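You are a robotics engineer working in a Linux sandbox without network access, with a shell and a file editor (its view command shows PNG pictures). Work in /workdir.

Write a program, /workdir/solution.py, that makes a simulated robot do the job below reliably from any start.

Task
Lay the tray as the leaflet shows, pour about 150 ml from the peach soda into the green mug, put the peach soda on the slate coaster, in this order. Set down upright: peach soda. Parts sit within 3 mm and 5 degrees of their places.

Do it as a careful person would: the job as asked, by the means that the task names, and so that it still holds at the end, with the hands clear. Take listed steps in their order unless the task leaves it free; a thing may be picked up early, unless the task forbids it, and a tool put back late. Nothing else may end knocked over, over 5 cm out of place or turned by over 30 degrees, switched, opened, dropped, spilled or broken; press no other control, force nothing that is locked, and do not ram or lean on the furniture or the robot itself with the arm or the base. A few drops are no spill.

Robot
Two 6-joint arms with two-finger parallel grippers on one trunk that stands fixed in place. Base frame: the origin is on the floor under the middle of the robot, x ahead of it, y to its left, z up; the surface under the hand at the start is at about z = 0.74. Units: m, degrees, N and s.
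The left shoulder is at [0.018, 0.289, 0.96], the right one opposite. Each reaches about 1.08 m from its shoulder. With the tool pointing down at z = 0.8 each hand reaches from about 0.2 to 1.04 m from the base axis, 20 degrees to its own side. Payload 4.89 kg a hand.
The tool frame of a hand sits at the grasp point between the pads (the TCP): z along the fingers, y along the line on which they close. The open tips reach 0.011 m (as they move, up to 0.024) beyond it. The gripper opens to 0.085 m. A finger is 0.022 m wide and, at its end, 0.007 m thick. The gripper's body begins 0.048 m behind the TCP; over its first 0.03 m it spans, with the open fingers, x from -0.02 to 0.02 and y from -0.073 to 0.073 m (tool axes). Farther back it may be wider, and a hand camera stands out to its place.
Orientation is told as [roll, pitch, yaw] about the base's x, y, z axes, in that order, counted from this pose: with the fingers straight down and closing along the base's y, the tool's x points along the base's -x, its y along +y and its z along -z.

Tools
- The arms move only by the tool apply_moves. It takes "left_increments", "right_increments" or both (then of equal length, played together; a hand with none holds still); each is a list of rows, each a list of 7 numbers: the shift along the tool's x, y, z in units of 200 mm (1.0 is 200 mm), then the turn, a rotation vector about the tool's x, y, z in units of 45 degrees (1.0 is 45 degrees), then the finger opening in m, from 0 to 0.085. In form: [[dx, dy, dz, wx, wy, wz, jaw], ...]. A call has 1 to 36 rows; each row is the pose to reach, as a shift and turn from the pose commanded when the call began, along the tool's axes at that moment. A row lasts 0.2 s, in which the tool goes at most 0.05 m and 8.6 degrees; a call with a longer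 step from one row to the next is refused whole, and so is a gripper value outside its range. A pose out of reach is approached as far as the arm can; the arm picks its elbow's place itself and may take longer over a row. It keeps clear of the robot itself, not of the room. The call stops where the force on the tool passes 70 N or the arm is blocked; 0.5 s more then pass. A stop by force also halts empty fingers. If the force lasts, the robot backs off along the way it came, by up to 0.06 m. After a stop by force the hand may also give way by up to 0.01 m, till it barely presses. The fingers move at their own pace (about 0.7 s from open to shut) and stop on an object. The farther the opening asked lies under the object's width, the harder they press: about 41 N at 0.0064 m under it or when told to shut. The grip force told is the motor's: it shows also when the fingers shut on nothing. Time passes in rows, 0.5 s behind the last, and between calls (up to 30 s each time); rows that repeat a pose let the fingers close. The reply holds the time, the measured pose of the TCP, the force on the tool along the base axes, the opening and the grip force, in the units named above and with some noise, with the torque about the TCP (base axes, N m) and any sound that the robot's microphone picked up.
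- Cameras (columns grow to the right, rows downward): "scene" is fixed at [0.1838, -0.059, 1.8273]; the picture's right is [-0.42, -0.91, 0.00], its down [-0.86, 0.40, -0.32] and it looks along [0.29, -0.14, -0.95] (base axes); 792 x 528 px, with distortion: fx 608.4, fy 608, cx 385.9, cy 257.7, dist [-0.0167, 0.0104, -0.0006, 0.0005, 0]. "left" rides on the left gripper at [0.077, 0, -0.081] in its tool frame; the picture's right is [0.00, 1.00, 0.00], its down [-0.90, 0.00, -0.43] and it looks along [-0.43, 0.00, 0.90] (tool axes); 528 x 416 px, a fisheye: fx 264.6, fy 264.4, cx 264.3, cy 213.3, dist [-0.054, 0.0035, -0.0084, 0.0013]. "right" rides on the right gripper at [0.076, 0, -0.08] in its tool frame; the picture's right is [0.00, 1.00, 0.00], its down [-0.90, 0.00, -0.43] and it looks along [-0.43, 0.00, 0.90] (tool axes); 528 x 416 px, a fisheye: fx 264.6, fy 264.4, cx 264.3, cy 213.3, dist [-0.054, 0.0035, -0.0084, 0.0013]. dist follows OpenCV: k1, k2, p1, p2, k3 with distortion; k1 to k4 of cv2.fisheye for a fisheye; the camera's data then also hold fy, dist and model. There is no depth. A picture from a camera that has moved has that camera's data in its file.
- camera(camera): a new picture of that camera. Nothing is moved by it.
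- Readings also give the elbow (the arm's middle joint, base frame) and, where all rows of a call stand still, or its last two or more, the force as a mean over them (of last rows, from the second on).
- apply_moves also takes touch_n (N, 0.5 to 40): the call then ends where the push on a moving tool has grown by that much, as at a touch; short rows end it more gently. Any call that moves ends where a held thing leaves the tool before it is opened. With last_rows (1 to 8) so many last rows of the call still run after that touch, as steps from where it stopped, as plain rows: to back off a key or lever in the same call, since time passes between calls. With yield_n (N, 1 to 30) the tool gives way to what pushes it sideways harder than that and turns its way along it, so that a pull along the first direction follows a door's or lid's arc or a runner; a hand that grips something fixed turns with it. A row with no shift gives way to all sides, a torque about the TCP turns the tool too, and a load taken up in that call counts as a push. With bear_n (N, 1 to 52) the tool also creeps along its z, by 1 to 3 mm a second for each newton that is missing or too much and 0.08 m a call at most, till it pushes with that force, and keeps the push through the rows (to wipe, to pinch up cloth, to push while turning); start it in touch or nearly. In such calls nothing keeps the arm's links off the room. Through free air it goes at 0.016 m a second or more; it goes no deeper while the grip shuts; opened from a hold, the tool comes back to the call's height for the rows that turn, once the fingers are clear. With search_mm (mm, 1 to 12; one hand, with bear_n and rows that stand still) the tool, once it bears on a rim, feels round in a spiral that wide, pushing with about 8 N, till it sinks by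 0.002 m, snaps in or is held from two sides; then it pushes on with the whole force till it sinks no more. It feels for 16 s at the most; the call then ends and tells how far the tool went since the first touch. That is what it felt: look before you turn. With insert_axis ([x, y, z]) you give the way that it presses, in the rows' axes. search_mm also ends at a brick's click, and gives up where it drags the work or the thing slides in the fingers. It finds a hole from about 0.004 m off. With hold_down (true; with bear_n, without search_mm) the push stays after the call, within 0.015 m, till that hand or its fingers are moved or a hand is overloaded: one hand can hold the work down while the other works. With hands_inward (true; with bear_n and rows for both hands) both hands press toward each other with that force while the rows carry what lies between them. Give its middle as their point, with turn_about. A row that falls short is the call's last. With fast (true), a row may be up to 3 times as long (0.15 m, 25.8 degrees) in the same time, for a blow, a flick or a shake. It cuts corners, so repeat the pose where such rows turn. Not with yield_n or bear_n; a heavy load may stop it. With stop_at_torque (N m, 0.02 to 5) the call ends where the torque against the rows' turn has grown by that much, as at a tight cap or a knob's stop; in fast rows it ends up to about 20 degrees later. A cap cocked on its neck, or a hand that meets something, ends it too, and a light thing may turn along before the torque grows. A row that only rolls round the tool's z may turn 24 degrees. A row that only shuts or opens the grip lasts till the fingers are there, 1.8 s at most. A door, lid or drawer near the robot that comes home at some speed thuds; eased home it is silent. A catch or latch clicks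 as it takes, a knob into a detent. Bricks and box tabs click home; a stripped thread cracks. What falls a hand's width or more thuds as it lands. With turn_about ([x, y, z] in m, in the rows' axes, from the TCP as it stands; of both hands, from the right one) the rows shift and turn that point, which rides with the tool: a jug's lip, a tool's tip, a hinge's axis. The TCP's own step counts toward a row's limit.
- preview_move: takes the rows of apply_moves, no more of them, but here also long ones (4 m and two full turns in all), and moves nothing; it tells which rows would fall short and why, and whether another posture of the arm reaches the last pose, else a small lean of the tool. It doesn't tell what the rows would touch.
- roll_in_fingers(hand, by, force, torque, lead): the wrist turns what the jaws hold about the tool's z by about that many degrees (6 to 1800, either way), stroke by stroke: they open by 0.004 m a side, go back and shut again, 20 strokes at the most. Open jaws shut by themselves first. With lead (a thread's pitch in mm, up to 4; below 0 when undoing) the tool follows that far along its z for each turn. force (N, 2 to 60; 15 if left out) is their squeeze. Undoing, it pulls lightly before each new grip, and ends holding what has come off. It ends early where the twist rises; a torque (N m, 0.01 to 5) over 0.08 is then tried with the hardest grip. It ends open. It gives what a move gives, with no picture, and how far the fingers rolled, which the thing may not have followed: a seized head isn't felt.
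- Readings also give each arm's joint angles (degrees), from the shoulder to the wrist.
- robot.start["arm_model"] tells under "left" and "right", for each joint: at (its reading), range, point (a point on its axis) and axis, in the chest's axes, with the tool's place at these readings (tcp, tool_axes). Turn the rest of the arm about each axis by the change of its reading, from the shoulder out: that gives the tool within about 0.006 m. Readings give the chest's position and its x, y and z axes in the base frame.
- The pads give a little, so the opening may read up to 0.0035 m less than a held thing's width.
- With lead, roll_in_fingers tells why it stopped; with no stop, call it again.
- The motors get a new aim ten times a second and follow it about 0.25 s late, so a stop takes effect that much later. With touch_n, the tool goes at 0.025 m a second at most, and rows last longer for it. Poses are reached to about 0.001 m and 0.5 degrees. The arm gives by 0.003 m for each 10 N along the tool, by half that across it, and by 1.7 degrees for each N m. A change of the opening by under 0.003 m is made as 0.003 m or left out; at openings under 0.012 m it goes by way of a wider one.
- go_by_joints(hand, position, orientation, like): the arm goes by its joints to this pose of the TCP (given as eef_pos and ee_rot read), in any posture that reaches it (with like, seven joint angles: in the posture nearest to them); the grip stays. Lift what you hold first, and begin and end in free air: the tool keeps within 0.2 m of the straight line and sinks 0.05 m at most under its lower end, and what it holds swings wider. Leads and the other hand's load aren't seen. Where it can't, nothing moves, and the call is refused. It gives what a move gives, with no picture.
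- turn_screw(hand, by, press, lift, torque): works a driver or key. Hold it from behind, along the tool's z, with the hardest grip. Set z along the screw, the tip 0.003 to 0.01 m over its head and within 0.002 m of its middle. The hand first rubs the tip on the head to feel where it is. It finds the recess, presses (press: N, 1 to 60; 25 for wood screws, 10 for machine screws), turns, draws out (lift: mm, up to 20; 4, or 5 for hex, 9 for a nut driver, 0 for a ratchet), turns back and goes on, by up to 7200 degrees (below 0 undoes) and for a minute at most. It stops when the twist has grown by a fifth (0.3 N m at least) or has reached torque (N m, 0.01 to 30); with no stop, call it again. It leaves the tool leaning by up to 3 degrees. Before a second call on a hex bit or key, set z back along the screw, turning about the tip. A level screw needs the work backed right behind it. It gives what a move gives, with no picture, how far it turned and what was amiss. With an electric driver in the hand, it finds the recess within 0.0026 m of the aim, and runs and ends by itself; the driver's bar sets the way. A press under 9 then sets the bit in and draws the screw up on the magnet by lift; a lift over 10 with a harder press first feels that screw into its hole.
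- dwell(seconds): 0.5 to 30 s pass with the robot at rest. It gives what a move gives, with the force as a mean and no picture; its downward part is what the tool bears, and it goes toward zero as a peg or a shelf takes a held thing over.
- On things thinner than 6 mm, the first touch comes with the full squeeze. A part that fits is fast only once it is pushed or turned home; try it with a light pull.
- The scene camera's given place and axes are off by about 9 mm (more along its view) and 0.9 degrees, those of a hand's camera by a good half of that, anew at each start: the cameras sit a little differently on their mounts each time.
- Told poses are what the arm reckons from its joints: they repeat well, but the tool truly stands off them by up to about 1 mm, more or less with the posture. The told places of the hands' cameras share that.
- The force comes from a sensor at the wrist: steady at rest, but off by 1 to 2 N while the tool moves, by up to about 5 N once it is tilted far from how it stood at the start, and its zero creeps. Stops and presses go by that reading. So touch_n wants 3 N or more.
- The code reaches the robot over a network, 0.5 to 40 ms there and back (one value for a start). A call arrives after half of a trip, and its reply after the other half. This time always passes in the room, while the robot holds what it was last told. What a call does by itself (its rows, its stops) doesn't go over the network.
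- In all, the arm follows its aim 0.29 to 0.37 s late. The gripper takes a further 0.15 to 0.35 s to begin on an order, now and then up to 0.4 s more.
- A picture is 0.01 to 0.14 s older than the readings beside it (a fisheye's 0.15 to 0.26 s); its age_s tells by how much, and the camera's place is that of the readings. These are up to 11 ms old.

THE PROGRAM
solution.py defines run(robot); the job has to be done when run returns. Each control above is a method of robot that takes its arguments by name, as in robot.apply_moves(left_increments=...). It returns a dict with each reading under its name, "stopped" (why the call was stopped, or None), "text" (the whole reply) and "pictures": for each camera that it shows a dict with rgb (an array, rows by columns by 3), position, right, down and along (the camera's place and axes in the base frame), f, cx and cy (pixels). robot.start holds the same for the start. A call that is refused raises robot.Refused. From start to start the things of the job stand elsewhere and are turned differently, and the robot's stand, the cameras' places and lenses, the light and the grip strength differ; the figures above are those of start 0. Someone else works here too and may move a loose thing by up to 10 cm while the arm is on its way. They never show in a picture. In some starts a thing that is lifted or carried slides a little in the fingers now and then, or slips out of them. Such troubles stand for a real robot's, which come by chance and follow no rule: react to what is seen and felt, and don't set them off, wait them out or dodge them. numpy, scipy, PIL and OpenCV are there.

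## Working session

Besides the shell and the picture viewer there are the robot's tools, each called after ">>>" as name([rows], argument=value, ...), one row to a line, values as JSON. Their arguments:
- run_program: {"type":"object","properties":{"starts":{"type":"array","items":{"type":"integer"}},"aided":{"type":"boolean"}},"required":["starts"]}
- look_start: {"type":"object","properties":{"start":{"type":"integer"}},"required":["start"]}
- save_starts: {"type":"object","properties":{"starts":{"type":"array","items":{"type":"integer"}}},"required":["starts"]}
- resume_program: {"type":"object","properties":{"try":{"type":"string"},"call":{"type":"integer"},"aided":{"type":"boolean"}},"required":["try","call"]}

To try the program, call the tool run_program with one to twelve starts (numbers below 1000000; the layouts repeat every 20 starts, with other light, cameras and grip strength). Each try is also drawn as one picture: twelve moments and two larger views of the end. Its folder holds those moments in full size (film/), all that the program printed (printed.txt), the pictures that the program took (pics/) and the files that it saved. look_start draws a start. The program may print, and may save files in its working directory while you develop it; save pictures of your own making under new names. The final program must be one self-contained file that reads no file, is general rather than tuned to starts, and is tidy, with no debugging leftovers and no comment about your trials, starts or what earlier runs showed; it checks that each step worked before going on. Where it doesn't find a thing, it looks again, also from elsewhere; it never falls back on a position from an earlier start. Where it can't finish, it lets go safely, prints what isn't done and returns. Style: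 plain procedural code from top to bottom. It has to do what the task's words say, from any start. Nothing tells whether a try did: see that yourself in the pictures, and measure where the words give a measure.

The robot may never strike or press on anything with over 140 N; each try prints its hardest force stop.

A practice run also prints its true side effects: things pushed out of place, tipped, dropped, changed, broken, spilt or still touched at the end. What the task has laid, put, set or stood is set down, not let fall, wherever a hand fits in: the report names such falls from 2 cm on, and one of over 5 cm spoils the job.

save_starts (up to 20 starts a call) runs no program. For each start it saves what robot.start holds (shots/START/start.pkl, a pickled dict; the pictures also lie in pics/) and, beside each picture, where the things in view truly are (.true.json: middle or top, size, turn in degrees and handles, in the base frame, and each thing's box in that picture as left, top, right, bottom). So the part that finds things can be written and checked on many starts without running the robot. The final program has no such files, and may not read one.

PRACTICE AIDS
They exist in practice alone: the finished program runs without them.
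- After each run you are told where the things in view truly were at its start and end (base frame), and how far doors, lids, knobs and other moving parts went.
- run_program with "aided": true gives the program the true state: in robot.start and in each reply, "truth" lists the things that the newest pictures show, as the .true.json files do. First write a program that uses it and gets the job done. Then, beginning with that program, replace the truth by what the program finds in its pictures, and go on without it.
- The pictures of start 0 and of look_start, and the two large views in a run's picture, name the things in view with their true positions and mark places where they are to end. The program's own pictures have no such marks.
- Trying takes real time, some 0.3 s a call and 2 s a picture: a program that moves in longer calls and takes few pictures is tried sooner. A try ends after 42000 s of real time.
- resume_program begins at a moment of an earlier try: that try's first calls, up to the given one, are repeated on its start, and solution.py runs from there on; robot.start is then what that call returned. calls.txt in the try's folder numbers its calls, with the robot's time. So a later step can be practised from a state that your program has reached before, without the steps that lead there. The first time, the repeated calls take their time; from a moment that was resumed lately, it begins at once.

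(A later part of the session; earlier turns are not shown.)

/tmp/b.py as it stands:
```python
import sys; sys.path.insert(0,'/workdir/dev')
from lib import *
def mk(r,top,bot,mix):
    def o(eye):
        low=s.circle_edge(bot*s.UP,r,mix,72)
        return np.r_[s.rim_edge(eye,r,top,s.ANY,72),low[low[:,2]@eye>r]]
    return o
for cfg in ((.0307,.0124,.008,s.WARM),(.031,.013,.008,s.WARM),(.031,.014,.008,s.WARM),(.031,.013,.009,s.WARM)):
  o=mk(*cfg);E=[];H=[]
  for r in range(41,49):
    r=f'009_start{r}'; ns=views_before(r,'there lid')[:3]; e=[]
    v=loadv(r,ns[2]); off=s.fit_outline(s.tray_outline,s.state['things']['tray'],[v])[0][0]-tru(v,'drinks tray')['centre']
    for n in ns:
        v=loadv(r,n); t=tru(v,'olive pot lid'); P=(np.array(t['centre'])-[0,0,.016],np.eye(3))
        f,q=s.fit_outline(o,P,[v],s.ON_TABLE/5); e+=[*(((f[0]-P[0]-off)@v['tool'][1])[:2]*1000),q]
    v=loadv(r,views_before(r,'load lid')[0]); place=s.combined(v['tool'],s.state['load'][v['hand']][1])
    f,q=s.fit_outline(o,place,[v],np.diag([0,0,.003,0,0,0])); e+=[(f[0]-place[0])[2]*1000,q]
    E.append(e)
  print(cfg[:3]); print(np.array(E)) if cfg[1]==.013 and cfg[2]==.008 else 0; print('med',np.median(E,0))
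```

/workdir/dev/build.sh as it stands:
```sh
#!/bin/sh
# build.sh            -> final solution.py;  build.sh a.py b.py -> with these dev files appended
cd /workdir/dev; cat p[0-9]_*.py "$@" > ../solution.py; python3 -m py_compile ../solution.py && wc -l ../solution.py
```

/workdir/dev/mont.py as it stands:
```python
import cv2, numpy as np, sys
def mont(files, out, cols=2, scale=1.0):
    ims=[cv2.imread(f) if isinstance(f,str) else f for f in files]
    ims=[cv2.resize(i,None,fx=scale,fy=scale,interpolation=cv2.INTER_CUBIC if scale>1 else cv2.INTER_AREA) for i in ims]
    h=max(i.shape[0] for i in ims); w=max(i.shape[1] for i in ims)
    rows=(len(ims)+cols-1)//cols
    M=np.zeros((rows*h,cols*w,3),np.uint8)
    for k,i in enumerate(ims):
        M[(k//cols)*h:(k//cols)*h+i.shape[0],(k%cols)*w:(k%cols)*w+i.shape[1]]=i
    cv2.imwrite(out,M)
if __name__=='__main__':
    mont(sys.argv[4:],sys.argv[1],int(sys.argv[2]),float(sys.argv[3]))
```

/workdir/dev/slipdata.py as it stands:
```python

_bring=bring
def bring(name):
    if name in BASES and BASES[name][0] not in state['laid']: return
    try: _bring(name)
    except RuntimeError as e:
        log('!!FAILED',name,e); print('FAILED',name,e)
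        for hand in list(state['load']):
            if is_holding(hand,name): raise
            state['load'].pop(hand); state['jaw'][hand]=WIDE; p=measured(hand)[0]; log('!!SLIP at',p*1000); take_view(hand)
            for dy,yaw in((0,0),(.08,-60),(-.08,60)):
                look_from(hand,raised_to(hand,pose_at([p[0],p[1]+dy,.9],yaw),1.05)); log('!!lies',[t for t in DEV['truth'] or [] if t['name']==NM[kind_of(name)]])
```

```bash
cd /workdir/dev; cat hooks.py lib.py pm.py t_plan.py; ls ../runs
```

```text
# ======== dev hooks
import pickle, time, traceback
np.set_printoptions(precision=1,suppress=True,linewidth=200)
DEV={'n':0,'truth':None,'last':{}}
NM={'saucer':'cork saucer','pot':'olive pot','lid':'olive pot lid','mug':'green mug','lime':'lime slice','block':'straw block','coaster':'slate coaster','bottle':'peach soda','tray':'drinks tray','straw':'steel straw','stirrer':'stirrer','pick':'olive pick'}
MID={'saucer':(0,0,.008),'pot':(0,0,.025),'lid':(0,0,.016),'mug':(.0175,0,.044),'lime':(0,0,0),'block':(0,0,.018),'coaster':(0,0,.004),'bottle':(0,0,.107),'tray':(0,0,.0205),'straw':(0,0,.08),'stirrer':(0,0,.0705),'pick':(0,0,.0465)}
def log(*a):
    with open('log.txt','a') as f: print(f"{state['reply'].get('t',0):6.1f}",*a,file=f)
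def versus(name,place=None):
    k=kind_of(name); place=state['things'].get(name) if place is None else place
    if place is None: return 'none'
    if k not in NM: return f"{place[0]*1000}"
    c=place[0]+place[1]@MID[k]; L=[t for t in DEV['truth'] or [] if t['name']==NM[k] and 'centre' in t]
    s=f"{c*1000} tilt {tilt_of(place):.1f} yaw {bearing(place[1][:,0]):.1f}"
    if not L: return s
    t=min(L,key=lambda t:norm(t['centre']-c))
    return s+f" | err {(c-t['centre'])*1000} ttilt {t['tilt']}"+(f" tyaw {t['yaw']}" if k in('mug','lime') else '')
def wrapped(fn,after=None,before=None):
    f=globals()[fn]
    def g(*a,**k):
        if before: before(*a,**k)
        r=f(*a,**k)
        if after: after(r,*a,**k)
        return r
    globals()[fn]=g
def take_view(hand):
    r=state['robot'].camera(camera=hand); DEV['n']+=1; DEV['truth']=r.get('truth')
    pickle.dump({'hand':hand,'picture':dict(r['pictures'][hand]),'reply':{k:v for k,v in state['reply'].items() if k not in('pictures','truth')},'truth':r.get('truth'),
                 'state':{k:v for k,v in state.items() if k not in('robot','reply')}},open(f"v{DEV['n']}.pkl",'wb'))
    log(f"view v{DEV['n']}",hand)
    for t in DEV['truth'] or []:
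        if 'centre' in t and 'saucer' not in t['name']:
            o=DEV['last'].get(t['name']); DEV['last'][t['name']]=np.array(t['centre'])
            if o is not None and norm(o-t['centre'])>0.004 and t['name'] not in [NM[kind_of(n)] for n in state['taken']-state['laid']]+[DEV.get('cur')]: log('!!MOVED',t['name'],o*1000,t['centre'],t['tilt'])
    return make_view(hand,r['pictures'][hand])
def _mv(r,hand,corners,**k):
    DEV['truth']=state['reply'].get('truth')
    if hand in state['load']:
        n,held=state['load'][hand]; c=combined(measured(hand),held); c=c[0]+c[1]@MID[kind_of(n)]
        L=[t for t in DEV['truth'] or [] if t['name']==NM[kind_of(n)] and 'centre' in t]
        if L:
            t=min(L,key=lambda t:norm(t['centre']-c)); d=(t['centre']-measured(hand)[0])@measured(hand)[1]*1000
            if DEV.get('inhand',(0,))[0]==n and norm(d-DEV['inhand'][1])>1.9: log('!!SLID',n,d-DEV['inhand'][1],'ttilt',t['tilt'])
            DEV['inhand']=n,d
    elif not state['load']: DEV.pop('inhand',0)
    snd=[l for l in state['reply']['text'].split('\n') if not l.startswith(('left_','right_','chest','t:','left joints','right joints'))and 'as much as was asked' not in l and l.strip()]
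    if r or snd or 'touch_n' in k: log('  move',hand,'off',(measured(hand)[0]-corners[-1][:3])*1000,'F',reading(hand,'ft_force'),'TOUCH' if r and 'as much as' in r else '','!!'+' '.join(snd)[:300] if snd else '')
wrapped('move',_mv)
wrapped('fit_outline',lambda r,*a,**k:DEV.update(q=r[1]))
wrapped('set_jaw',lambda r,hand,o:log('  jaw',hand,round(o*1000,1),round(r*1000,1),'N',reading(hand,'grip_force')))
wrapped('calibrate',lambda r,hand,*a:log('calibrate',hand,state['mount'][hand]*1000,round(r[1],2)))
wrapped('spot',lambda r,name,*a,**k:log('spot',name,r,versus(name)))
wrapped('still_there',lambda r,name,*a,**k:log('  there' if r else '!!NOT there',name,f"q {DEV['q']:.2f}",versus(name)))
wrapped('plan_grip',lambda r,name,*a:log('plan',name,r))
wrapped('take',lambda r,name:DEV.update(cur=NM[kind_of(name)]))
wrapped('check_load',lambda r,hand,*a:log('  load',state['load'][hand][0],f"q {DEV['q']:.2f}",'d',(state['load'][hand][1][0]-DEV['held'])*1000,versus(state['load'][hand][0],combined(measured(hand),state['load'][hand][1]))),lambda hand,*a:DEV.update(held=state['load'][hand][1][0]))
wrapped('lower',lambda r,hand,pose,*a:log('  lower' if r else '!!lower failed',(measured(hand)[0]-pose[:3])*1000,pose[3:]))
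wrapped('misplacement',lambda r,name,*a:log('SITS' if r<.6 else '!!SITS NOT',name,round(r,2),(state['things'][name][0]-goal_of(name)[0])*1000,f"tilt {tilt_of(state['things'][name]):.1f}"))
wrapped('route',lambda r,hand,*a:log('  route',hand,len(r),'z',round(r[0][2],3),'to',r[-1]*[1000,1000,1000,1,1,1]))
wrapped('ml_in_mug',lambda r,*a:log('  ML',round(r,1),'real',round(time.time()-DEV['t0'])))
wrapped('tilt_bottle',lambda r,h,y,a,b,**k:log('  tilt',round(b,1),'real',round(time.time()-DEV['t0'])))
DEV['t0']=time.time()
_run=run
def run(robot):
    _run(robot); log('END')
import glob,pickle,sys,types,os
import numpy as np, cv2
np.set_printoptions(suppress=True,precision=2,linewidth=220)
s=types.ModuleType('s')
exec(compile(''.join(open(f).read() for f in sorted(glob.glob('/workdir/dev/p[0-9]_*.py'))),'sol','exec'),s.__dict__)
s.state.update(mount={h:np.zeros(6) for h in s.HANDS},things={},pose={},jaw={})
def load(f):
    d=pickle.load(open(f,'rb'))
    if 'picture' not in d:
        r=dict(d['reading']); h='right' if any(k in f for k in('trayR','sau','pot','lid','bot')) else 'left'
        A=np.array([d['right'],d['down'],d['along']]).T@np.linalg.inv(np.array([[0,1,0],[-.9026,0,-.4305],[-.4305,0,.9026]]).T)
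        r.update({h+'_eef_pos':d['position']-A@[.077,0,-.081],h+'_ee_rot':s.Rotation.from_matrix(A@s.FINGERS_DOWN).as_euler('xyz',degrees=True),h+'_opening':.085})
        d={'hand':h,'picture':d,'reply':r,'truth':r.get('truth')}
    s.state['reply']=d['reply']; v=s.make_view(d['hand'],d['picture']); v['truth']=d['truth']; v['d']=d; return v
def truths(views):
    T={}
    for v in views:
        for t in v['truth'] or []:
            if 'centre' in t: T[(t['name'],round(t['centre'][1],1) if 'saucer' in t['name'] else 0)]=t
    return list(T.values())
def bgr(v,k=150): return np.clip(v['image'][...,::-1]*k,0,255).astype(np.uint8).copy()
def draw(v,curves,centre,half=60,k=5,gain=1.6):
    u=s.project(v,centre).astype(int); x0,y0=max(u[0]-half,0),max(u[1]-half,0)
    im=cv2.resize(cv2.convertScaleAbs(v['d']['picture']['rgb'][y0:y0+2*half,x0:x0+2*half,::-1],alpha=gain),None,fx=k,fy=k,interpolation=cv2.INTER_CUBIC)
    for P,col in curves:
        for p in (s.project(v,P)-[x0,y0]+0.5)*k: cv2.circle(im,(int(p[0]),int(p[1])),1+(k>3),col,-1)
    return im
def mount0():
    c=pickle.load(open('/workdir/dev/cal0.pkl','rb')); s.state['mount']={'left':np.array(c[0])[:6],'right':np.array(c[1])[:6]}
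def outline_pts(v,outline,place): return place[0]+outline((s.camera_pose(v)[0]-place[0])@place[1])[:,0]@place[1].T
from mont import mont
def loadv(run,n):
    d=pickle.load(open(f'/workdir/runs/{run}/v{n}.pkl','rb')); s.state.update(d['state']); return load(f'/workdir/runs/{run}/v{n}.pkl')
def views_before(run,pat):
    import re
    out=[];n=None
    for l in open(f'/workdir/runs/{run}/log.txt'):
        m=re.search(r'view v(\d+)',l)
        if m: n=int(m.group(1))
        elif re.search(pat,l) and n not in out: out.append(n)
    return out
def tru(v,name): return [t for t in v['truth'] if t['name']==name and 'centre' in t][0]
import sys,pickle,cv2,numpy as np
sys.path.insert(0,'/workdir/dev')
from mont import mont
d=sys.argv[1]; out=sys.argv[2]; cols=int(sys.argv[3]); sc=float(sys.argv[4]); crop=eval(sys.argv[5])
ims=[]
for n in sys.argv[6:]:
    p=pickle.load(open(f'{d}/{n}.pkl','rb')); im=p.get('picture',p)['rgb'][...,::-1].copy()
    if crop: im=im[crop[1]:crop[3],crop[0]:crop[2]].copy()
    im=cv2.resize(cv2.convertScaleAbs(im,alpha=1.4),None,fx=sc,fy=sc,interpolation=cv2.INTER_CUBIC)
    cv2.putText(im,n,(4,16),0,0.55,(0,255,255),1); ims.append(im)
mont(ims,out,cols,1.0)
# offline kinematic dry run of the planner on true places of all layouts
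from lib import *
import json,time
NM={'pot':'olive pot','lid':'olive pot lid','mug':'green mug','lime':'lime slice','block':'straw block','coaster':'slate coaster','bottle':'peach soda','tray':'drinks tray','straw':'steel straw','stirrer':'stirrer','pick':'olive pick','leaflet':'leaflet'}
def setpose(h,p): s.state['reply'].update({h+'_eef_pos':p[:3],h+'_ee_rot':s.Rotation.from_matrix(s.tool_axes(p)@s.FINGERS_DOWN).as_euler('xyz',degrees=True)})
def trav(h,p):
    r=s.route(h,s.current_pose(h),p); setpose(h,p); return f"{r[0][2]*100:.0f}"+'v'*(len(r)>3)
for d in sorted(glob.glob('../runs/00[56]_*'))[int(sys.argv[1])::2]:
    T=truths([load(f'{d}/{h}{k}.pkl') for k in range(4) for h in s.HANDS]); th={}
    for k,n in NM.items():
        t=[t for t in T if t['name']==n][0]; c=np.array(t['centre']); y=t['yaw']
        if k=='mug': c-=.0175*s.heading(y)
        if k in('leaflet','block','tray'): y+=90
        if k=='leaflet': c+=s.turn(s.UP,y)@[-0.064,-0.151,0]
        if k!='lime': c[2]=t['foot_top_z'][0]
        th[k]=(c,s.turn(s.UP,y if k in('mug','lime','leaflet','block','tray') else 0))
    th['right saucer'],th['left saucer']=[(np.r_[t['centre'][:2],.74],np.eye(3)) for t in sorted([t for t in load(f'{d}/right0.pkl')['truth'] if 'saucer' in t['name']],key=lambda t:t['centre'][1])]
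    s.state.update(things=th,load={},taken=set(),laid=set(),jaw=dict.fromkeys(s.HANDS,.085),reply={})
    for h in s.HANDS: setpose(h,s.parking(h))
    line=d[-2:]; t0=time.time()
    try:
      for n in ["left saucer","right saucer","mug","pot","lime","lid","straw","stirrer","pick","bottle"]:
        h,lean,yaw=s.plan_grip(n,[]); g=s.GRIPS[s.kind_of(n)]; trav(s.OTHER[h],s.parking(s.OTHER[h]))
        p=s.grip_poses(h,n,th[n],[yaw],lean)[0]; c1=s.grip_costs(h,n,th[n],lean,s.seats_of(n))[yaw//15]
        trav(h,s.shifted(p,s.way_out(n,p))); setpose(h,p); s.state['load'][h]=n,s.between_pads(h,n); s.state['jaw'][h]=g.tight; setpose(h,s.shifted(p,(.02+g.seat)*s.UP))
        x=''
        if n=='bottle':
            y=s.pouring_yaw(h); x=f" pour {y:.0f} z"+trav(h,s.pouring_poses(h,y,[0])[0]); s.look_from=lambda hh,pp:trav(hh,pp)+str((pp[:3]-th['mug'][0])*100)
            x+=' w'+s.watch(s.OTHER[h],th['mug'][0]+.088*s.UP,s.pouring_poses(h,y,s.LIP_TILTS))
        q=s.pose_for(h,s.goal_of(n),s.best_yaw(h,s.goal_of(n))); c2=s.awkwardness(h,q[None],g.wide,s.seats_of(n),s.way_out(n,q[None]))[0]
        z=trav(h,s.shifted(q,(g.seat+.025)*s.UP)); th[n]=s.goal_of(n); s.state['load'].pop(h); setpose(h,s.shifted(q,s.way_out(n,q)))
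        if n=='bottle' or lean or max(c1,c2)>3: line+=f" | {n[:4]} {h[0]}{lean} {p[3]:.0f}>{q[3]:.0f} c{c1:.0f},{c2:.0f} z{z}{x}"
    except RuntimeError as e: line+=f' FAIL {n} {e}'
    print(line,f'{time.time()-t0:.0f}s')
002_start0
003_start0
004_start0
005_start21
005_start22
005_start23
005_start24
005_start25
005_start26
005_start27
005_start28
005_start29
005_start30
005_start31
005_start32
006_start33
006_start34
006_start35
006_start36
006_start37
006_start38
006_start39
006_start40
007_start0
008_start0
009_start41
009_start42
009_start43
009_start44
009_start45
009_start46
009_start47
009_start48
010_start41
010_start43
010_start46
010_start47
011_start41
011_start43
011_start47
012_start41
012_start46
012_start47
```

```bash
cd /workdir/dev; ./build.sh hooks.py slipdata.py; df -h /workdir | tail -1; du -sh ../runs
```

```text
1434 ../solution.py
/dev/vda        252G  2.5G   79G   3% /
999M	../runs
```

>>> run_program(starts=[49,50,51,52,53,54,55,56,57,58,59,68], aided=true)

```text
start 49: the program ran to its end; ended at 364 s after 234 calls; force stops 0; side effects: none; picture: runs/013_start49/film.png
truly, at the start (base frame, m): cork saucer middle [0.648, 0.286, 0.748], turned -101.0 degrees; cork saucer middle [0.698, -0.229, 0.748], turned 125.0 degrees; green mug middle [0.75, 0.432, 0.784], turned 105.0 degrees; lime slice middle [0.534, 0.463, 0.78], turned 17.0 degrees; olive pot middle [0.557, -0.014, 0.765], turned -97.0 degrees; olive pot lid middle [0.909, -0.202, 0.756], turned -121.0 degrees; steel straw middle [0.847, 0.257, 0.826], turned -101.0 degrees; stirrer middle [0.867, 0.355, 0.816], turned -101.0 degrees; olive pick middle [0.857, 0.306, 0.792], turned -101.0 degrees; peach soda middle [0.653, -0.349, 0.847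], turned -41.0 degrees; slate coaster top [0.887, -0.338, 0.748], turned -79.0 degrees
truly, at the end (base frame, m): cork saucer middle [0.722, 0.123, 0.757], turned -85.0 degrees; cork saucer middle [0.724, -0.022, 0.757], turned 139.0 degrees; green mug middle [0.724, 0.141, 0.797], turned 91.0 degrees; lime slice middle [0.759, 0.123, 0.841], turned 0.0 degrees; olive pot middle [0.723, -0.022, 0.778], turned -98.0 degrees; olive pot lid middle [0.722, -0.021, 0.811], turned -123.0 degrees; steel straw middle [0.804, 0.181, 0.835], turned -75.0 degrees; stirrer middle [0.801, 0.051, 0.825], turned -180.0 degrees; olive pick middle [0.8, -0.08, 0.801], turned -135.0 degrees; peach soda middle [0.889, -0.336, 0.855], turned -33.0 degrees; slate coaster top [0.887, -0.338, 0.748], turned -79.0 degrees; straw block middle [0.857, 0.306, 0.758], turned -101.0 degrees; slate coaster middle [0.887, -0.338, 0.744], turned -79.0 degrees; leaflet middle [1.019, 0.127, 0.873], turned -87.0 degrees; drinks tray middle [0.74, 0.05, 0.76], turned -90.0 degrees; bottle cap middle [0.676, -0.455, 0.748], turned -175.0 degrees
FAILED straw the straw could not be seen from close by
About 143 ml are in the mug.

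start 50: the program ran to its end; ended at 452 s after 267 calls; force stops 0; side effects: none; picture: runs/013_start50/film.png
truly, at the start (base frame, m): cork saucer middle [0.369, 0.151, 0.748], turned 154.0 degrees; cork saucer middle [0.347, -0.059, 0.748], turned -174.0 degrees; green mug middle [0.387, 0.266, 0.784], turned -2.0 degrees; lime slice middle [0.374, 0.364, 0.78], turned 36.0 degrees; olive pot middle [0.476, -0.429, 0.765], turned 44.0 degrees; olive pot lid middle [0.579, -0.257, 0.756], turned 28.0 degrees; steel straw middle [0.671, 0.245, 0.826], turned -73.0 degrees; stirrer middle [0.643, 0.341, 0.816], turned -73.0 degrees; olive pick middle [0.657, 0.293, 0.792], turned -73.0 degrees; peach soda middle [0.477, -0.317, 0.847], turned -68.0 degrees; slate coaster top [0.619, -0.387, 0.748], turned -69.0 degrees; straw block middle [0.657, 0.293, 0.758], turned -73.0 degrees; slate coaster middle [0.619, -0.387, 0.744], turned -69.0 degrees; garnish dish middle [0.402, 0.385, 0.76], turned -54.0 degrees; drinks tray middle [0.54, 0.0, 0.76], turned -90.0 degrees
truly, at the end (base frame, m): cork saucer middle [0.522, 0.073, 0.758], turned 125.0 degrees; cork saucer middle [0.523, -0.072, 0.757], turned -158.0 degrees; green mug middle [0.521, 0.091, 0.798], turned 91.0 degrees; lime slice middle [0.556, 0.073, 0.842], turned 0.0 degrees; olive pot middle [0.523, -0.071, 0.778], turned 15.0 degrees; olive pot lid middle [0.523, -0.07, 0.811], turned 105.0 degrees; steel straw middle [0.601, 0.13, 0.835], turned -90.0 degrees; stirrer middle [0.601, 0.0, 0.825], turned -45.0 degrees; olive pick middle [0.601, -0.13, 0.801], turned -105.0 degrees; peach soda middle [0.621, -0.386, 0.855], turned -151.0 degrees; slate coaster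 top [0.619, -0.387, 0.748], turned -69.0 degrees; slate coaster middle [0.619, -0.387, 0.744], turned -69.0 degrees; straw block middle [0.657, 0.294, 0.758], turned -74.0 degrees; drinks tray middle [0.54, 0.0, 0.76], turned -90.0 degrees; bottle cap middle [0.363, -0.464, 0.748], turned 174.0 degrees; garnish dish middle [0.402, 0.385, 0.76], turned -54.0 degrees
About 163 ml are in the mug.

start 51: the program ran to its end; ended at 386 s after 250 calls; force stops 0; side effects: sv bottle is still touched; picture: runs/013_start51/film.png
truly, at the start (base frame, m): cork saucer middle [0.562, 0.312, 0.748], turned 47.0 degrees; cork saucer middle [0.462, -0.203, 0.748], turned 170.0 degrees; green mug middle [0.867, 0.396, 0.784], turned 60.0 degrees; lime slice middle [0.475, 0.493, 0.78], turned -29.0 degrees; olive pot middle [0.654, -0.227, 0.765], turned -43.0 degrees; olive pot lid middle [0.511, -0.412, 0.756], turned -64.0 degrees; steel straw middle [0.661, 0.3, 0.826], turned -91.0 degrees; stirrer middle [0.662, 0.4, 0.816], turned -91.0 degrees; olive pick middle [0.661, 0.35, 0.792], turned -91.0 degrees; peach soda middle [0.467, 0.07, 0.847], turned -53.0 degrees; slate coaster top [0.69, -0.359, 0.748], turned 162.0 degrees; drinks tray middle [0.64, 0.05, 0.76], turned -90.0 degrees; bottle cap middle [0.571, -0.294, 0.748], turned -164.0 degrees; straw block middle [0.661, 0.35, 0.758], turned -91.0 degrees; garnish dish middle [0.506, 0.476, 0.76], turned -119.0 degrees
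truly, at the end (base frame, m): cork saucer middle [0.623, 0.122, 0.757], turned 17.0 degrees; cork saucer middle [0.622, -0.021, 0.757], turned -175.0 degrees; green mug middle [0.624, 0.14, 0.797], turned 90.0 degrees; lime slice middle [0.659, 0.124, 0.841], turned 0.0 degrees; olive pot middle [0.623, -0.021, 0.778], turned -32.0 degrees; olive pot lid middle [0.511, -0.412, 0.756], turned -63.0 degrees; steel straw middle [0.701, 0.18, 0.835], turned -60.0 degrees; stirrer middle [0.701, 0.05, 0.825], turned 179.0 degrees; olive pick middle [0.701, -0.08, 0.801], turned -121.0 degrees; peach soda middle [0.688, -0.357, 0.883], turned -105.0 degrees; slate coaster top [0.69, -0.359, 0.748], turned 162.0 degrees; slate coaster middle [0.69, -0.359, 0.744], turned 162.0 degrees; bottle cap middle [0.571, -0.294, 0.748], turned -164.0 degrees; straw block middle [0.661, 0.35, 0.758], turned -91.0 degrees; leaflet middle [0.897, 0.093, 0.873], turned -91.0 degrees; drinks tray middle [0.64, 0.05, 0.76], turned -90.0 degrees
FAILED lid the right hand did not get where it was sent (stopped in row 4 (right hand): the held thing left the tool; the commanded pose is now the measured one)
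About 85 ml are in the mug.
Stopped: the bottle does not go into its place.

start 52: the program ran to its end; ended at 391 s after 257 calls; force stops 0; side effects: none; picture: runs/013_start52/film.png
truly, at the start (base frame, m): cork saucer middle [0.622, 0.633, 0.748], turned -175.0 degrees; cork saucer middle [0.508, 0.143, 0.748], turned -69.0 degrees; green mug middle [0.668, 0.407, 0.784], turned 138.0 degrees; lime slice middle [0.484, 0.477, 0.78], turned -24.0 degrees; olive pot middle [0.491, -0.096, 0.765], turned 96.0 degrees; olive pot lid middle [0.702, -0.066, 0.756], turned 101.0 degrees; steel straw middle [0.878, 0.391, 0.826], turned -94.0 degrees; stirrer middle [0.886, 0.49, 0.816], turned -94.0 degrees; olive pick middle [0.882, 0.441, 0.792], turned -94.0 degrees; peach soda middle [0.543, -0.282, 0.847], turned 59.0 degrees; slate coaster top [0.704, -0.237, 0.748], turned -56.0 degrees; garnish dish middle [0.517, 0.463, 0.76], turned -114.0 degrees
truly, at the end (base frame, m): cork saucer middle [0.672, 0.223, 0.757], turned -175.0 degrees; cork saucer middle [0.674, 0.079, 0.757], turned -81.0 degrees; green mug middle [0.674, 0.24, 0.797], turned 90.0 degrees; lime slice middle [0.709, 0.225, 0.841], turned 0.0 degrees; olive pot middle [0.673, 0.08, 0.778], turned 96.0 degrees; olive pot lid middle [0.674, 0.08, 0.811], turned 175.0 degrees; steel straw middle [0.751, 0.28, 0.835], turned -75.0 degrees; stirrer middle [0.751, 0.15, 0.825], turned 177.0 degrees; olive pick middle [0.751, 0.02, 0.801], turned -117.0 degrees; peach soda middle [0.707, -0.236, 0.855], turned 76.0 degrees; slate coaster top [0.704, -0.237, 0.748], turned -56.0 degrees; slate coaster middle [0.704, -0.237, 0.744], turned -56.0 degrees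; straw block middle [0.882, 0.44, 0.758], turned -94.0 degrees; drinks tray middle [0.69, 0.15, 0.76], turned -90.0 degrees; garnish dish middle [0.517, 0.463, 0.76], turned -114.0 degrees; leaflet middle [1.024, 0.104, 0.873], turned -78.0 degrees
About 188 ml are in the mug.

start 53: the program ran to its end; ended at 373 s after 238 calls; force stops 0; side effects: none; picture: runs/013_start53/film.png
truly, at the start (base frame, m): cork saucer middle [0.497, 0.312, 0.748], turned 175.0 degrees; cork saucer middle [0.455, -0.049, 0.748], turned -4.0 degrees; green mug middle [0.625, 0.389, 0.784], turned 76.0 degrees; lime slice middle [0.469, 0.423, 0.78], turned 21.0 degrees; olive pot middle [0.593, -0.193, 0.765], turned -171.0 degrees; olive pot lid middle [0.771, -0.246, 0.756], turned -90.0 degrees; steel straw middle [0.745, 0.293, 0.826], turned -87.0 degrees; stirrer middle [0.74, 0.393, 0.816], turned -87.0 degrees; olive pick middle [0.743, 0.343, 0.792], turned -87.0 degrees; peach soda middle [0.546, -0.37, 0.847], turned -175.0 degrees; slate coaster top [0.704, -0.364, 0.748], turned -96.0 degrees; drinks tray middle [0.64, 0.05, 0.76], turned -90.0 degrees; bottle cap middle [0.426, -0.396, 0.748], turned 168.0 degrees; slate coaster middle [0.704, -0.364, 0.744], turned -96.0 degrees
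truly, at the end (base frame, m): cork saucer middle [0.624, 0.122, 0.757], turned 115.0 degrees; cork saucer middle [0.623, -0.022, 0.757], turned -5.0 degrees; green mug middle [0.624, 0.139, 0.797], turned 90.0 degrees; lime slice middle [0.658, 0.122, 0.841], turned -1.0 degrees; olive pot middle [0.623, -0.022, 0.778], turned -141.0 degrees; olive pot lid middle [0.622, -0.022, 0.811], turned -84.0 degrees; steel straw middle [0.703, 0.183, 0.835], turned -104.0 degrees; stirrer middle [0.701, 0.049, 0.825], turned 177.0 degrees; olive pick middle [0.701, -0.08, 0.801], turned -120.0 degrees; peach soda middle [0.704, -0.363, 0.855], turned 123.0 degrees; slate coaster top [0.704, -0.364, 0.748], turned -96.0 degrees; slate coaster middle [0.704, -0.364, 0.744], turned -96.0 degrees; straw block middle [0.743, 0.343, 0.758], turned -87.0 degrees; leaflet middle [0.884, 0.159, 0.873], turned -90.0 degrees; drinks tray middle [0.64, 0.05, 0.76], turned -90.0 degrees; bottle cap middle [0.426, -0.396, 0.748], turned 168.0 degrees
About 178 ml are in the mug.

start 54: the program ran to its end; ended at 411 s after 261 calls; force stops 0; side effects: none; picture: runs/013_start54/film.png
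truly, at the start (base frame, m): cork saucer middle [0.473, 0.14, 0.748], turned 52.0 degrees; cork saucer middle [0.477, -0.255, 0.748], turned 17.0 degrees; green mug middle [0.642, 0.314, 0.784], turned 107.0 degrees; lime slice middle [0.438, 0.402, 0.78], turned -1.0 degrees; olive pot middle [0.583, -0.251, 0.765], turned -121.0 degrees; olive pot lid middle [0.775, -0.222, 0.756], turned 139.0 degrees; steel straw middle [0.755, 0.25, 0.826], turned -117.0 degrees; stirrer middle [0.8, 0.339, 0.816], turned -117.0 degrees; olive pick middle [0.777, 0.295, 0.792], turned -117.0 degrees; peach soda middle [0.462, -0.409, 0.847], turned -12.0 degrees; slate coaster top [0.713, -0.381, 0.748], turned 101.0 degrees
truly, at the end (base frame, m): cork saucer middle [0.623, 0.072, 0.757], turned 37.0 degrees; cork saucer middle [0.623, -0.072, 0.757], turned 17.0 degrees; green mug middle [0.623, 0.089, 0.797], turned 91.0 degrees; lime slice middle [0.658, 0.072, 0.841], turned 0.0 degrees; olive pot middle [0.623, -0.072, 0.778], turned -109.0 degrees; olive pot lid middle [0.623, -0.073, 0.811], turned 150.0 degrees; steel straw middle [0.701, 0.13, 0.835], turned -134.0 degrees; stirrer middle [0.701, 0.0, 0.825], turned -178.0 degrees; olive pick middle [0.701, -0.13, 0.801], turned -150.0 degrees; peach soda middle [0.717, -0.382, 0.855], turned -74.0 degrees; slate coaster top [0.713, -0.381, 0.748], turned 101.0 degrees; slate coaster middle [0.713, -0.381, 0.744], turned 101.0 degrees; straw block middle [0.777, 0.295, 0.758], turned -117.0 degrees; drinks tray middle [0.64, 0.0, 0.76], turned -90.0 degrees; bottle cap middle [0.465, -0.494, 0.748], turned 163.0 degrees; garnish dish middle [0.473, 0.401, 0.76], turned -91.0 degrees
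About 195 ml are in the mug.

start 55: the program ran to its end; ended at 400 s after 243 calls; force stops 0; side effects: none; picture: runs/013_start55/film.png
truly, at the start (base frame, m): cork saucer middle [0.561, 0.116, 0.748], turned 70.0 degrees; cork saucer middle [0.573, -0.213, 0.748], turned -1.0 degrees; green mug middle [0.693, 0.273, 0.784], turned 151.0 degrees; lime slice middle [0.52, 0.354, 0.78], turned -9.0 degrees; olive pot middle [0.546, -0.368, 0.765], turned 10.0 degrees; olive pot lid middle [0.839, -0.222, 0.756], turned -149.0 degrees; steel straw middle [0.857, 0.214, 0.826], turned -59.0 degrees; stirrer middle [0.805, 0.3, 0.816], turned -59.0 degrees; olive pick middle [0.831, 0.257, 0.792], turned -59.0 degrees; peach soda middle [0.775, -0.458, 0.847], turned -81.0 degrees; slate coaster top [0.688, -0.279, 0.748], turned -93.0 degrees; slate coaster middle [0.688, -0.279, 0.744], turned -93.0 degrees; garnish dish middle [0.555, 0.348, 0.76], turned -99.0 degrees
truly, at the end (base frame, m): cork saucer middle [0.723, 0.073, 0.757], turned 70.0 degrees; cork saucer middle [0.723, -0.073, 0.757], turned 1.0 degrees; green mug middle [0.723, 0.09, 0.797], turned 90.0 degrees; lime slice middle [0.758, 0.072, 0.841], turned 0.0 degrees; olive pot middle [0.723, -0.072, 0.778], turned 44.0 degrees; olive pot lid middle [0.724, -0.071, 0.811], turned -68.0 degrees; steel straw middle [0.801, 0.13, 0.835], turned -75.0 degrees; stirrer middle [0.801, 0.0, 0.825], turned -45.0 degrees; olive pick middle [0.801, -0.13, 0.801], turned -90.0 degrees; peach soda middle [0.689, -0.277, 0.855], turned -66.0 degrees; slate coaster top [0.688, -0.279, 0.748], turned -93.0 degrees; straw block middle [0.831, 0.257, 0.758], turned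 -59.0 degrees; slate coaster middle [0.688, -0.279, 0.744], turned -93.0 degrees; drinks tray middle [0.74, 0.0, 0.76], turned -90.0 degrees; bottle cap middle [0.685, -0.459, 0.748], turned 169.0 degrees; leaflet middle [1.045, 0.033, 0.873], turned -89.0 degrees
About 190 ml are in the mug.

start 56: the program ran to its end; ended at 390 s after 240 calls; force stops 0; side effects: none; picture: runs/013_start56/film.png
truly, at the start (base frame, m): cork saucer middle [0.743, 0.361, 0.748], turned -4.0 degrees; cork saucer middle [0.509, 0.089, 0.748], turned -167.0 degrees; green mug middle [0.711, 0.545, 0.784], turned -135.0 degrees; lime slice middle [0.468, 0.454, 0.78], turned -10.0 degrees; olive pot middle [0.647, -0.188, 0.765], turned 144.0 degrees; olive pot lid middle [0.746, -0.166, 0.756], turned 71.0 degrees; steel straw middle [0.849, 0.364, 0.826], turned -105.0 degrees; stirrer middle [0.875, 0.461, 0.816], turned -105.0 degrees; olive pick middle [0.862, 0.413, 0.792], turned -105.0 degrees; peach soda middle [0.635, -0.333, 0.847], turned -170.0 degrees; slate coaster top [0.84, -0.301, 0.748], turned -87.0 degrees; garnish dish middle [0.503, 0.448, 0.76], turned -100.0 degrees; drinks tray middle [0.69, 0.1, 0.76], turned -90.0 degrees
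truly, at the end (base frame, m): cork saucer middle [0.672, 0.171, 0.757], turned -50.0 degrees; cork saucer middle [0.673, 0.029, 0.757], turned -167.0 degrees; green mug middle [0.672, 0.188, 0.797], turned 90.0 degrees; lime slice middle [0.707, 0.171, 0.841], turned 0.0 degrees; olive pot middle [0.673, 0.027, 0.778], turned 144.0 degrees; olive pot lid middle [0.673, 0.026, 0.811], turned 73.0 degrees; steel straw middle [0.751, 0.229, 0.835], turned -90.0 degrees; stirrer middle [0.751, 0.099, 0.825], turned -178.0 degrees; olive pick middle [0.75, -0.03, 0.801], turned -136.0 degrees; peach soda middle [0.831, -0.302, 0.855], turned -164.0 degrees; slate coaster top [0.84, -0.301, 0.748], turned -87.0 degrees; slate coaster middle [0.84, -0.301, 0.744], turned -87.0 degrees; straw block middle [0.863, 0.412, 0.758], turned -105.0 degrees; drinks tray middle [0.69, 0.1, 0.76], turned -90.0 degrees; leaflet middle [0.951, 0.079, 0.873], turned -88.0 degrees; bottle cap middle [0.541, -0.369, 0.748], turned 171.0 degrees
About 141 ml are in the mug.

start 57: the program ran to its end; ended at 410 s after 265 calls; force stops 0; side effects: sv bottle is still touched; picture: runs/013_start57/film.png
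truly, at the start (base frame, m): cork saucer middle [0.729, 0.447, 0.748], turned 86.0 degrees; cork saucer middle [0.518, -0.159, 0.748], turned 135.0 degrees; green mug middle [0.555, 0.332, 0.784], turned 98.0 degrees; lime slice middle [0.491, 0.473, 0.78], turned 15.0 degrees; olive pot middle [0.522, 0.011, 0.765], turned -83.0 degrees; olive pot lid middle [0.846, -0.24, 0.756], turned -6.0 degrees; steel straw middle [0.852, 0.284, 0.826], turned -78.0 degrees; stirrer middle [0.831, 0.381, 0.816], turned -78.0 degrees; olive pick middle [0.841, 0.332, 0.792], turned -78.0 degrees; peach soda middle [0.711, -0.184, 0.847], turned 114.0 degrees; slate coaster top [0.692, -0.333, 0.748], turned -86.0 degrees
truly, at the end (base frame, m): cork saucer middle [0.674, 0.171, 0.757], turned 41.0 degrees; cork saucer middle [0.672, 0.027, 0.757], turned 150.0 degrees; green mug middle [0.673, 0.188, 0.797], turned 90.0 degrees; lime slice middle [0.708, 0.17, 0.841], turned 0.0 degrees; olive pot middle [0.673, 0.028, 0.778], turned -83.0 degrees; olive pot lid middle [0.674, 0.028, 0.811], turned 16.0 degrees; steel straw middle [0.751, 0.229, 0.835], turned -76.0 degrees; stirrer middle [0.751, 0.1, 0.825], turned -29.0 degrees; olive pick middle [0.751, -0.03, 0.801], turned -89.0 degrees; peach soda middle [0.69, -0.333, 0.884], turned 104.0 degrees; slate coaster top [0.692, -0.333, 0.748], turned -86.0 degrees; slate coaster middle [0.692, -0.333, 0.744], turned -86.0 degrees; bottle cap middle [0.521, -0.365, 0.748], turned 170.0 degrees; straw block middle [0.841, 0.332, 0.758], turned -78.0 degrees; drinks tray middle [0.69, 0.1, 0.76], turned -90.0 degrees; leaflet middle [1.047, -0.027, 0.873], turned -87.0 degrees
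About 132 ml are in the mug.
Stopped: the bottle does not go into its place.

start 58: the program ran to its end; ended at 342 s after 226 calls; force stops 0; side effects: none; picture: runs/013_start58/film.png
truly, at the start (base frame, m): cork saucer middle [0.47, 0.184, 0.748], turned -139.0 degrees; cork saucer middle [0.468, -0.099, 0.748], turned -115.0 degrees; green mug middle [0.651, 0.237, 0.784], turned 100.0 degrees; lime slice middle [0.44, 0.38, 0.78], turned -10.0 degrees; olive pot middle [0.52, -0.261, 0.765], turned 139.0 degrees; olive pot lid middle [0.752, -0.289, 0.756], turned -133.0 degrees; steel straw middle [0.844, 0.238, 0.826], turned -79.0 degrees; stirrer middle [0.826, 0.336, 0.816], turned -79.0 degrees; olive pick middle [0.835, 0.287, 0.792], turned -79.0 degrees; peach soda middle [0.547, -0.392, 0.847], turned 88.0 degrees; slate coaster top [0.679, -0.414, 0.748], turned -100.0 degrees; garnish dish middle [0.475, 0.374, 0.76], turned -100.0 degrees
truly, at the end (base frame, m): cork saucer middle [0.622, 0.073, 0.757], turned -154.0 degrees; cork saucer middle [0.622, -0.073, 0.757], turned -115.0 degrees; green mug middle [0.623, 0.09, 0.797], turned 91.0 degrees; lime slice middle [0.658, 0.073, 0.841], turned 0.0 degrees; olive pot middle [0.623, -0.071, 0.778], turned 154.0 degrees; olive pot lid middle [0.623, -0.07, 0.811], turned -112.0 degrees; steel straw middle [0.701, 0.13, 0.835], turned -90.0 degrees; stirrer middle [0.701, 0.0, 0.825], turned -45.0 degrees; olive pick middle [0.701, -0.13, 0.801], turned -105.0 degrees; peach soda middle [0.672, -0.411, 0.855], turned 108.0 degrees; slate coaster top [0.679, -0.414, 0.748], turned -100.0 degrees; slate coaster middle [0.679, -0.414, 0.744], turned -100.0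 degrees; straw block middle [0.835, 0.287, 0.758], turned -80.0 degrees; drinks tray middle [0.64, 0.0, 0.76], turned -90.0 degrees; garnish dish middle [0.475, 0.374, 0.76], turned -100.0 degrees; leaflet middle [0.97, -0.026, 0.873], turned -93.0 degrees
About 186 ml are in the mug.

start 59: the program ran to its end; ended at 366 s after 230 calls; force stops 0; side effects: none; picture: runs/013_start59/film.png
truly, at the start (base frame, m): cork saucer middle [0.533, 0.249, 0.748], turned -64.0 degrees; cork saucer middle [0.625, -0.181, 0.748], turned -91.0 degrees; green mug middle [0.67, 0.345, 0.784], turned -3.0 degrees; lime slice middle [0.509, 0.447, 0.78], turned 4.0 degrees; olive pot middle [0.483, -0.068, 0.765], turned -74.0 degrees; olive pot lid middle [0.753, -0.123, 0.756], turned -112.0 degrees; steel straw middle [0.838, 0.379, 0.826], turned -88.0 degrees; stirrer middle [0.834, 0.479, 0.816], turned -88.0 degrees; olive pick middle [0.836, 0.429, 0.792], turned -88.0 degrees; peach soda middle [0.477, -0.263, 0.847], turned -98.0 degrees; slate coaster top [0.818, -0.287, 0.748], turned -148.0 degrees; garnish dish middle [0.544, 0.45, 0.76], turned -86.0 degrees; straw block middle [0.836, 0.429, 0.758], turned -88.0 degrees
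truly, at the end (base frame, m): cork saucer middle [0.674, 0.172, 0.757], turned -95.0 degrees; cork saucer middle [0.673, 0.028, 0.757], turned -91.0 degrees; green mug middle [0.674, 0.188, 0.797], turned 89.0 degrees; lime slice middle [0.709, 0.17, 0.841], turned 0.0 degrees; olive pot middle [0.675, 0.027, 0.778], turned -74.0 degrees; olive pot lid middle [0.674, 0.028, 0.811], turned -148.0 degrees; steel straw middle [0.748, 0.232, 0.835], turned -90.0 degrees; stirrer middle [0.751, 0.1, 0.825], turned 180.0 degrees; olive pick middle [0.749, -0.03, 0.802], turned -120.0 degrees; peach soda middle [0.819, -0.286, 0.855], turned -178.0 degrees; slate coaster top [0.818, -0.287, 0.748], turned -148.0 degrees; slate coaster middle [0.818, -0.287, 0.744], turned -148.0 degrees; straw block middle [0.836, 0.429, 0.758], turned -88.0 degrees; drinks tray middle [0.69, 0.1, 0.76], turned -90.0 degrees; leaflet middle [0.924, 0.082, 0.873], turned -88.0 degrees; garnish dish middle [0.544, 0.45, 0.76], turned -86.0 degrees
FAILED straw the straw could not be seen from close by
About 144 ml are in the mug.

start 68: the program ran to its end; ended at 284 s after 177 calls; force stops 0; side effects: sv block tipped; picture: runs/013_start68/film.png
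truly, at the start (base frame, m): cork saucer middle [0.661, 0.484, 0.748], turned -9.0 degrees; cork saucer middle [0.366, -0.151, 0.748], turned 125.0 degrees; green mug middle [0.37, 0.212, 0.784], turned 105.0 degrees; lime slice middle [0.415, 0.339, 0.78], turned 29.0 degrees; olive pot middle [0.609, -0.183, 0.765], turned 120.0 degrees; olive pot lid middle [0.653, -0.342, 0.756], turned 175.0 degrees; steel straw middle [0.604, 0.27, 0.826], turned -62.0 degrees; stirrer middle [0.556, 0.358, 0.816], turned -62.0 degrees; olive pick middle [0.58, 0.314, 0.792], turned -62.0 degrees; peach soda middle [0.377, -0.294, 0.847], turned 45.0 degrees; slate coaster top [0.522, -0.358, 0.748], turned 83.0 degrees; straw block middle [0.58, 0.314, 0.758], turned -62.0 degrees; garnish dish middle [0.446, 0.357, 0.76], turned -61.0 degrees
truly, at the end (base frame, m): cork saucer middle [0.523, 0.122, 0.757], turned -54.0 degrees; cork saucer middle [0.522, -0.022, 0.757], turned 125.0 degrees; green mug middle [0.523, 0.139, 0.797], turned 90.0 degrees; lime slice middle [0.558, 0.121, 0.841], turned 0.0 degrees; olive pot middle [0.523, -0.023, 0.778], turned 149.0 degrees; olive pot lid middle [0.522, -0.023, 0.811], turned -148.0 degrees; steel straw middle [0.509, 0.195, 0.771], turned -49.0 degrees; stirrer middle [0.454, 0.283, 0.764], turned -54.0 degrees; olive pick middle [0.503, 0.256, 0.764], turned -53.0 degrees; peach soda middle [0.523, -0.358, 0.855], turned 86.0 degrees; slate coaster top [0.522, -0.358, 0.748], turned 83.0 degrees; drinks tray middle [0.54, 0.05, 0.76], turned -90.0 degrees; slate coaster middle [0.522, -0.358, 0.744], turned 83.0 degrees; bottle cap middle [0.359, -0.418, 0.748], turned 164.0 degrees; leaflet middle [0.848, 0.094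, 0.873], turned -74.0 degrees; straw block middle [0.532, 0.278, 0.765], turned -54.0 degrees
FAILED straw no hand can bring the straw to its place
FAILED stirrer the left hand did not get where it was sent (out of reach)
FAILED pick no hand can bring the pick to its place
About 143 ml are in the mug.
```

```bash
cd /workdir/runs; for d in 013_*; do echo "== $d"; grep '!!' $d/log.txt | cut -c1-200 | grep -v 'SITS NOT \(stirrer\|pick\)' | head -24; done
```

```text
== 013_start49
 228.5 !!NOT there straw q 0.25 [801.1 180.  835. ] tilt 0.0 yaw 0.1 | err [-2.9 -1.   0. ] ttilt 3
 228.5 !!SITS NOT straw inf [0. 0. 0.] tilt 0.0
 230.3 !!NOT there straw q 0.31 [801.1 180.  835. ] tilt 0.0 yaw 0.1 | err [-2.9 -1.   0. ] ttilt 3
 232.2 !!NOT there straw q 0.44 [801.1 180.  835. ] tilt 0.0 yaw 0.1 | err [-2.9 -1.   0. ] ttilt 3
 234.0 !!NOT there straw q 0.44 [801.1 180.  835. ] tilt 0.0 yaw 0.1 | err [-2.9 -1.   0. ] ttilt 3
 235.9 !!NOT there straw q 0.44 [801.1 180.  835. ] tilt 0.0 yaw 0.1 | err [-2.9 -1.   0. ] ttilt 3
 237.8 !!NOT there straw q 0.44 [801.1 180.  835. ] tilt 0.0 yaw 0.1 | err [-2.9 -1.   0. ] ttilt 3
 237.8 !!FAILED straw the straw could not be seen from close by
 240.8 !!NOT there stirrer q 0.00 [847.1 256.7 816.5] tilt 0.0 yaw -11.4 | err [-19.9 -98.3   0.5] ttilt 0
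== 013_start50
 149.6 !!SITS NOT mug 0.91 [ 0.7 -2.6  0. ] tilt 0.0
 296.1 !!SITS NOT straw 0.87 [ 0.  -0.1  0. ] tilt 1.8
== 013_start51
 122.9 !!SLID mug [-1.2  1.4  0.4] ttilt 0
 197.8 !!SLID lid [ -7.  -37.1 108.6] ttilt 0
 197.8   move right off [-102.  -352.6   20.5] F [0.  0.2 1.1]  !!stopped in row 4 (right hand): the held thing left the tool; the commanded pose is now the measured one
 197.8 !!FAILED lid the right hand did not get where it was sent (stopped in row 4 (right hand): the held thing left the tool; the commanded pose is now the measured one)
 197.8 !!SLIP at [ 520.3 -374.3  889.5]
 200.9 !!lies [{'name': 'olive pot lid', 'centre': [0.511, -0.412, 0.756], 'size': [0.062, 0.062, 0.032], 'yaw': -63.0, 'tilt': 0, 'foot_top_z': [0.74, 0.772]}]
 203.8 !!lies [{'name': 'olive pot lid', 'centre': [0.511, -0.412, 0.756], 'size': [0.062, 0.062, 0.032], 'yaw': -63.0, 'tilt': 0, 'foot_top_z': [0.74, 0.772]}]
 208.7 !!lies [{'name': 'olive pot lid', 'centre': [0.511, -0.412, 0.756], 'size': [0.062, 0.062, 0.032], 'yaw': -63.0, 'tilt': 0, 'foot_top_z': [0.74, 0.772]}]
 321.7 !!SLID bottle [ 5.2 -0.1 -3.7] ttilt 38
 358.6 !!SLID bottle [6.3 0.4 4.3] ttilt 15
 362.6 !!lower failed [ 0.2 -0.1 12.8] [-0.2 64.6  0. ]
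 370.0 !!lower failed [ 0.6  0.2 12.4] [-0.2 64.6  0. ]
 377.5 !!lower failed [-0.1 -0.3 12.2] [-0.2 64.6  0. ]
 384.7 !!lower failed [ 0.3 -0.5 11.8] [-0.2 64.6  0. ]
== 013_start52
  96.6 !!lower failed [ 0.4 -0.9  4.9] [30.1 -0.1  0. ]
 104.7 !!lower failed [-0.6  0.5  4.5] [30.1 -0.1  0. ]
 113.1 !!lower failed [-0.6 -0.1  3.1] [30.1 -0.1  0. ]
 233.5 !!SLID lid [-0.3  0.1  2.3] ttilt 0
 246.0 !!NOT there straw q 0.50 [879.4 390.5 826. ] tilt 0.2 yaw -4.2 | err [ 1.4 -0.5 -0. ] ttilt 0
 283.0 !!SLID stirrer [1.9 0.8 2.4] ttilt 0
== 013_start53
 250.3 !!SLID stirrer [0.6 0.3 2.2] ttilt 0
== 013_start54
 227.5 !!NOT there straw q 0.31 [700.5 130.  835. ] tilt 0.0 yaw -0.0 | err [-3.5  2.   0. ] ttilt 2
 227.5 !!SITS NOT straw inf [0. 0. 0.] tilt 0.0
 229.3 !!NOT there straw q 0.31 [700.5 130.  835. ] tilt 0.0 yaw -0.0 | err [-3.5  2.   0. ] ttilt 2
 231.1 !!NOT there straw q 0.31 [700.5 130.  835. ] tilt 0.0 yaw -0.0 | err [-3.5  2.   0. ] ttilt 2
 232.9 !!NOT there straw q 0.38 [700.5 130.  835. ] tilt 0.0 yaw -0.0 | err [-3.5  2.   0. ] ttilt 2
 278.2 !!SLID stirrer [-0.1  1.6 -1.1] ttilt 0
== 013_start55
 187.4 !!SITS NOT lime 0.61 [ 0.1 -1.8 -0. ] tilt 0.0
== 013_start56
 133.8 !!SITS NOT mug 0.67 [-0.7 -1.9  0. ] tilt 0.0
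 274.5 !!SLID stirrer [ 1.7 -0.3 -0.9] ttilt 0
== 013_start57
 337.5 !!SLID bottle [ 4.1  0.8 -2.8] ttilt 39
 363.2   move right off [-2.  -1.6 -2.9] F [ 0.   0.5 -1.5]  !!right hand out of reach, approached as far as the arm can: row 1 (row 1: joint 3 at its end (1 is at the shoulder); short by 0.003 m and 
 383.7 !!lower failed [ 0.9 -0.4  6.4] [ 0.  65.5  0. ]
 392.1 !!lower failed [ 0.4 -0.6  5.6] [ 0.  65.5  0. ]
 400.7 !!lower failed [0.4 0.4 3.7] [ 0.  65.5  0. ]
 409.4 !!lower failed [0.9 0.4 3.1] [ 0.  65.5  0. ]
== 013_start58
== 013_start59
 233.1 !!NOT there straw q 0.31 [752.3 229.3 835. ] tilt 0.0 yaw 0.0 | err [ 4.3 -2.7  0. ] ttilt 3
 233.1 !!SITS NOT straw inf [0. 0. 0.] tilt 0.0
 235.2 !!NOT there straw q 0.31 [752.3 229.3 835. ] tilt 0.0 yaw 0.0 | err [ 4.3 -2.7  0. ] ttilt 3
 237.1 !!NOT there straw q 0.38 [752.3 229.3 835. ] tilt 0.0 yaw 0.0 | err [ 4.3 -2.7  0. ] ttilt 3
 238.9 !!NOT there straw q 0.25 [752.3 229.3 835. ] tilt 0.0 yaw 0.0 | err [ 4.3 -2.7  0. ] ttilt 3
 240.7 !!NOT there straw q 0.38 [752.3 229.3 835. ] tilt 0.0 yaw 0.0 | err [ 4.3 -2.7  0. ] ttilt 3
 242.5 !!NOT there straw q 0.19 [752.3 229.3 835. ] tilt 0.0 yaw 0.0 | err [ 4.3 -2.7  0. ] ttilt 3
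 242.5 !!FAILED straw the straw could not be seen from close by
== 013_start68
  62.5 !!MOVED steel straw [604. 270. 826.] [0.509, 0.195, 0.771] 85
  62.5 !!MOVED stirrer [556. 358. 816.] [0.454, 0.283, 0.764] 92
  62.5 !!MOVED olive pick [580. 314. 792.] [0.503, 0.256, 0.764] 92
  62.5 !!MOVED straw block [580. 314. 758.] [0.532, 0.278, 0.765] 89
  73.2 !!MOVED short slat [ 345. -990.  765.] [0.405, -0.99, 0.765] 0
  74.7 !!MOVED short slat [ 405. -990.  765.] [0.345, -0.99, 0.765] 0
  74.7 !!MOVED short slat [ 345. -990.  765.] [0.405, -0.99, 0.765] 0
  95.5 !!MOVED short slat [ 405. -990.  765.] [0.345, -0.99, 0.765] 0
 200.3 !!FAILED straw no hand can bring the straw to its place
 211.6 !!NOT there stirrer q 0.00 [1029.   495.5  816.5] tilt 0.0 yaw -15.6 | err [575.  212.5  52.5] ttilt 92
 213.4   move left off [ 23.6 -24.6  -1.2] F [-0.8 -0.4 -0.2]  !!left hand out of reach, approached as far as the arm can: row 5 (row 5: joint 3 at its end (1 is at the shoulder); short by 0.01 m and 
 213.4 !!FAILED stirrer the left hand did not get where it was sent (out of reach)
 213.4 !!FAILED pick no hand can bring the pick to its place
 220.5 !!MOVED short slat [ 345. -990.  765.] [0.405, -0.99, 0.765] 0
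 222.3 !!MOVED short slat [ 405. -990.  765.] [0.345, -0.99, 0.765] 0
```

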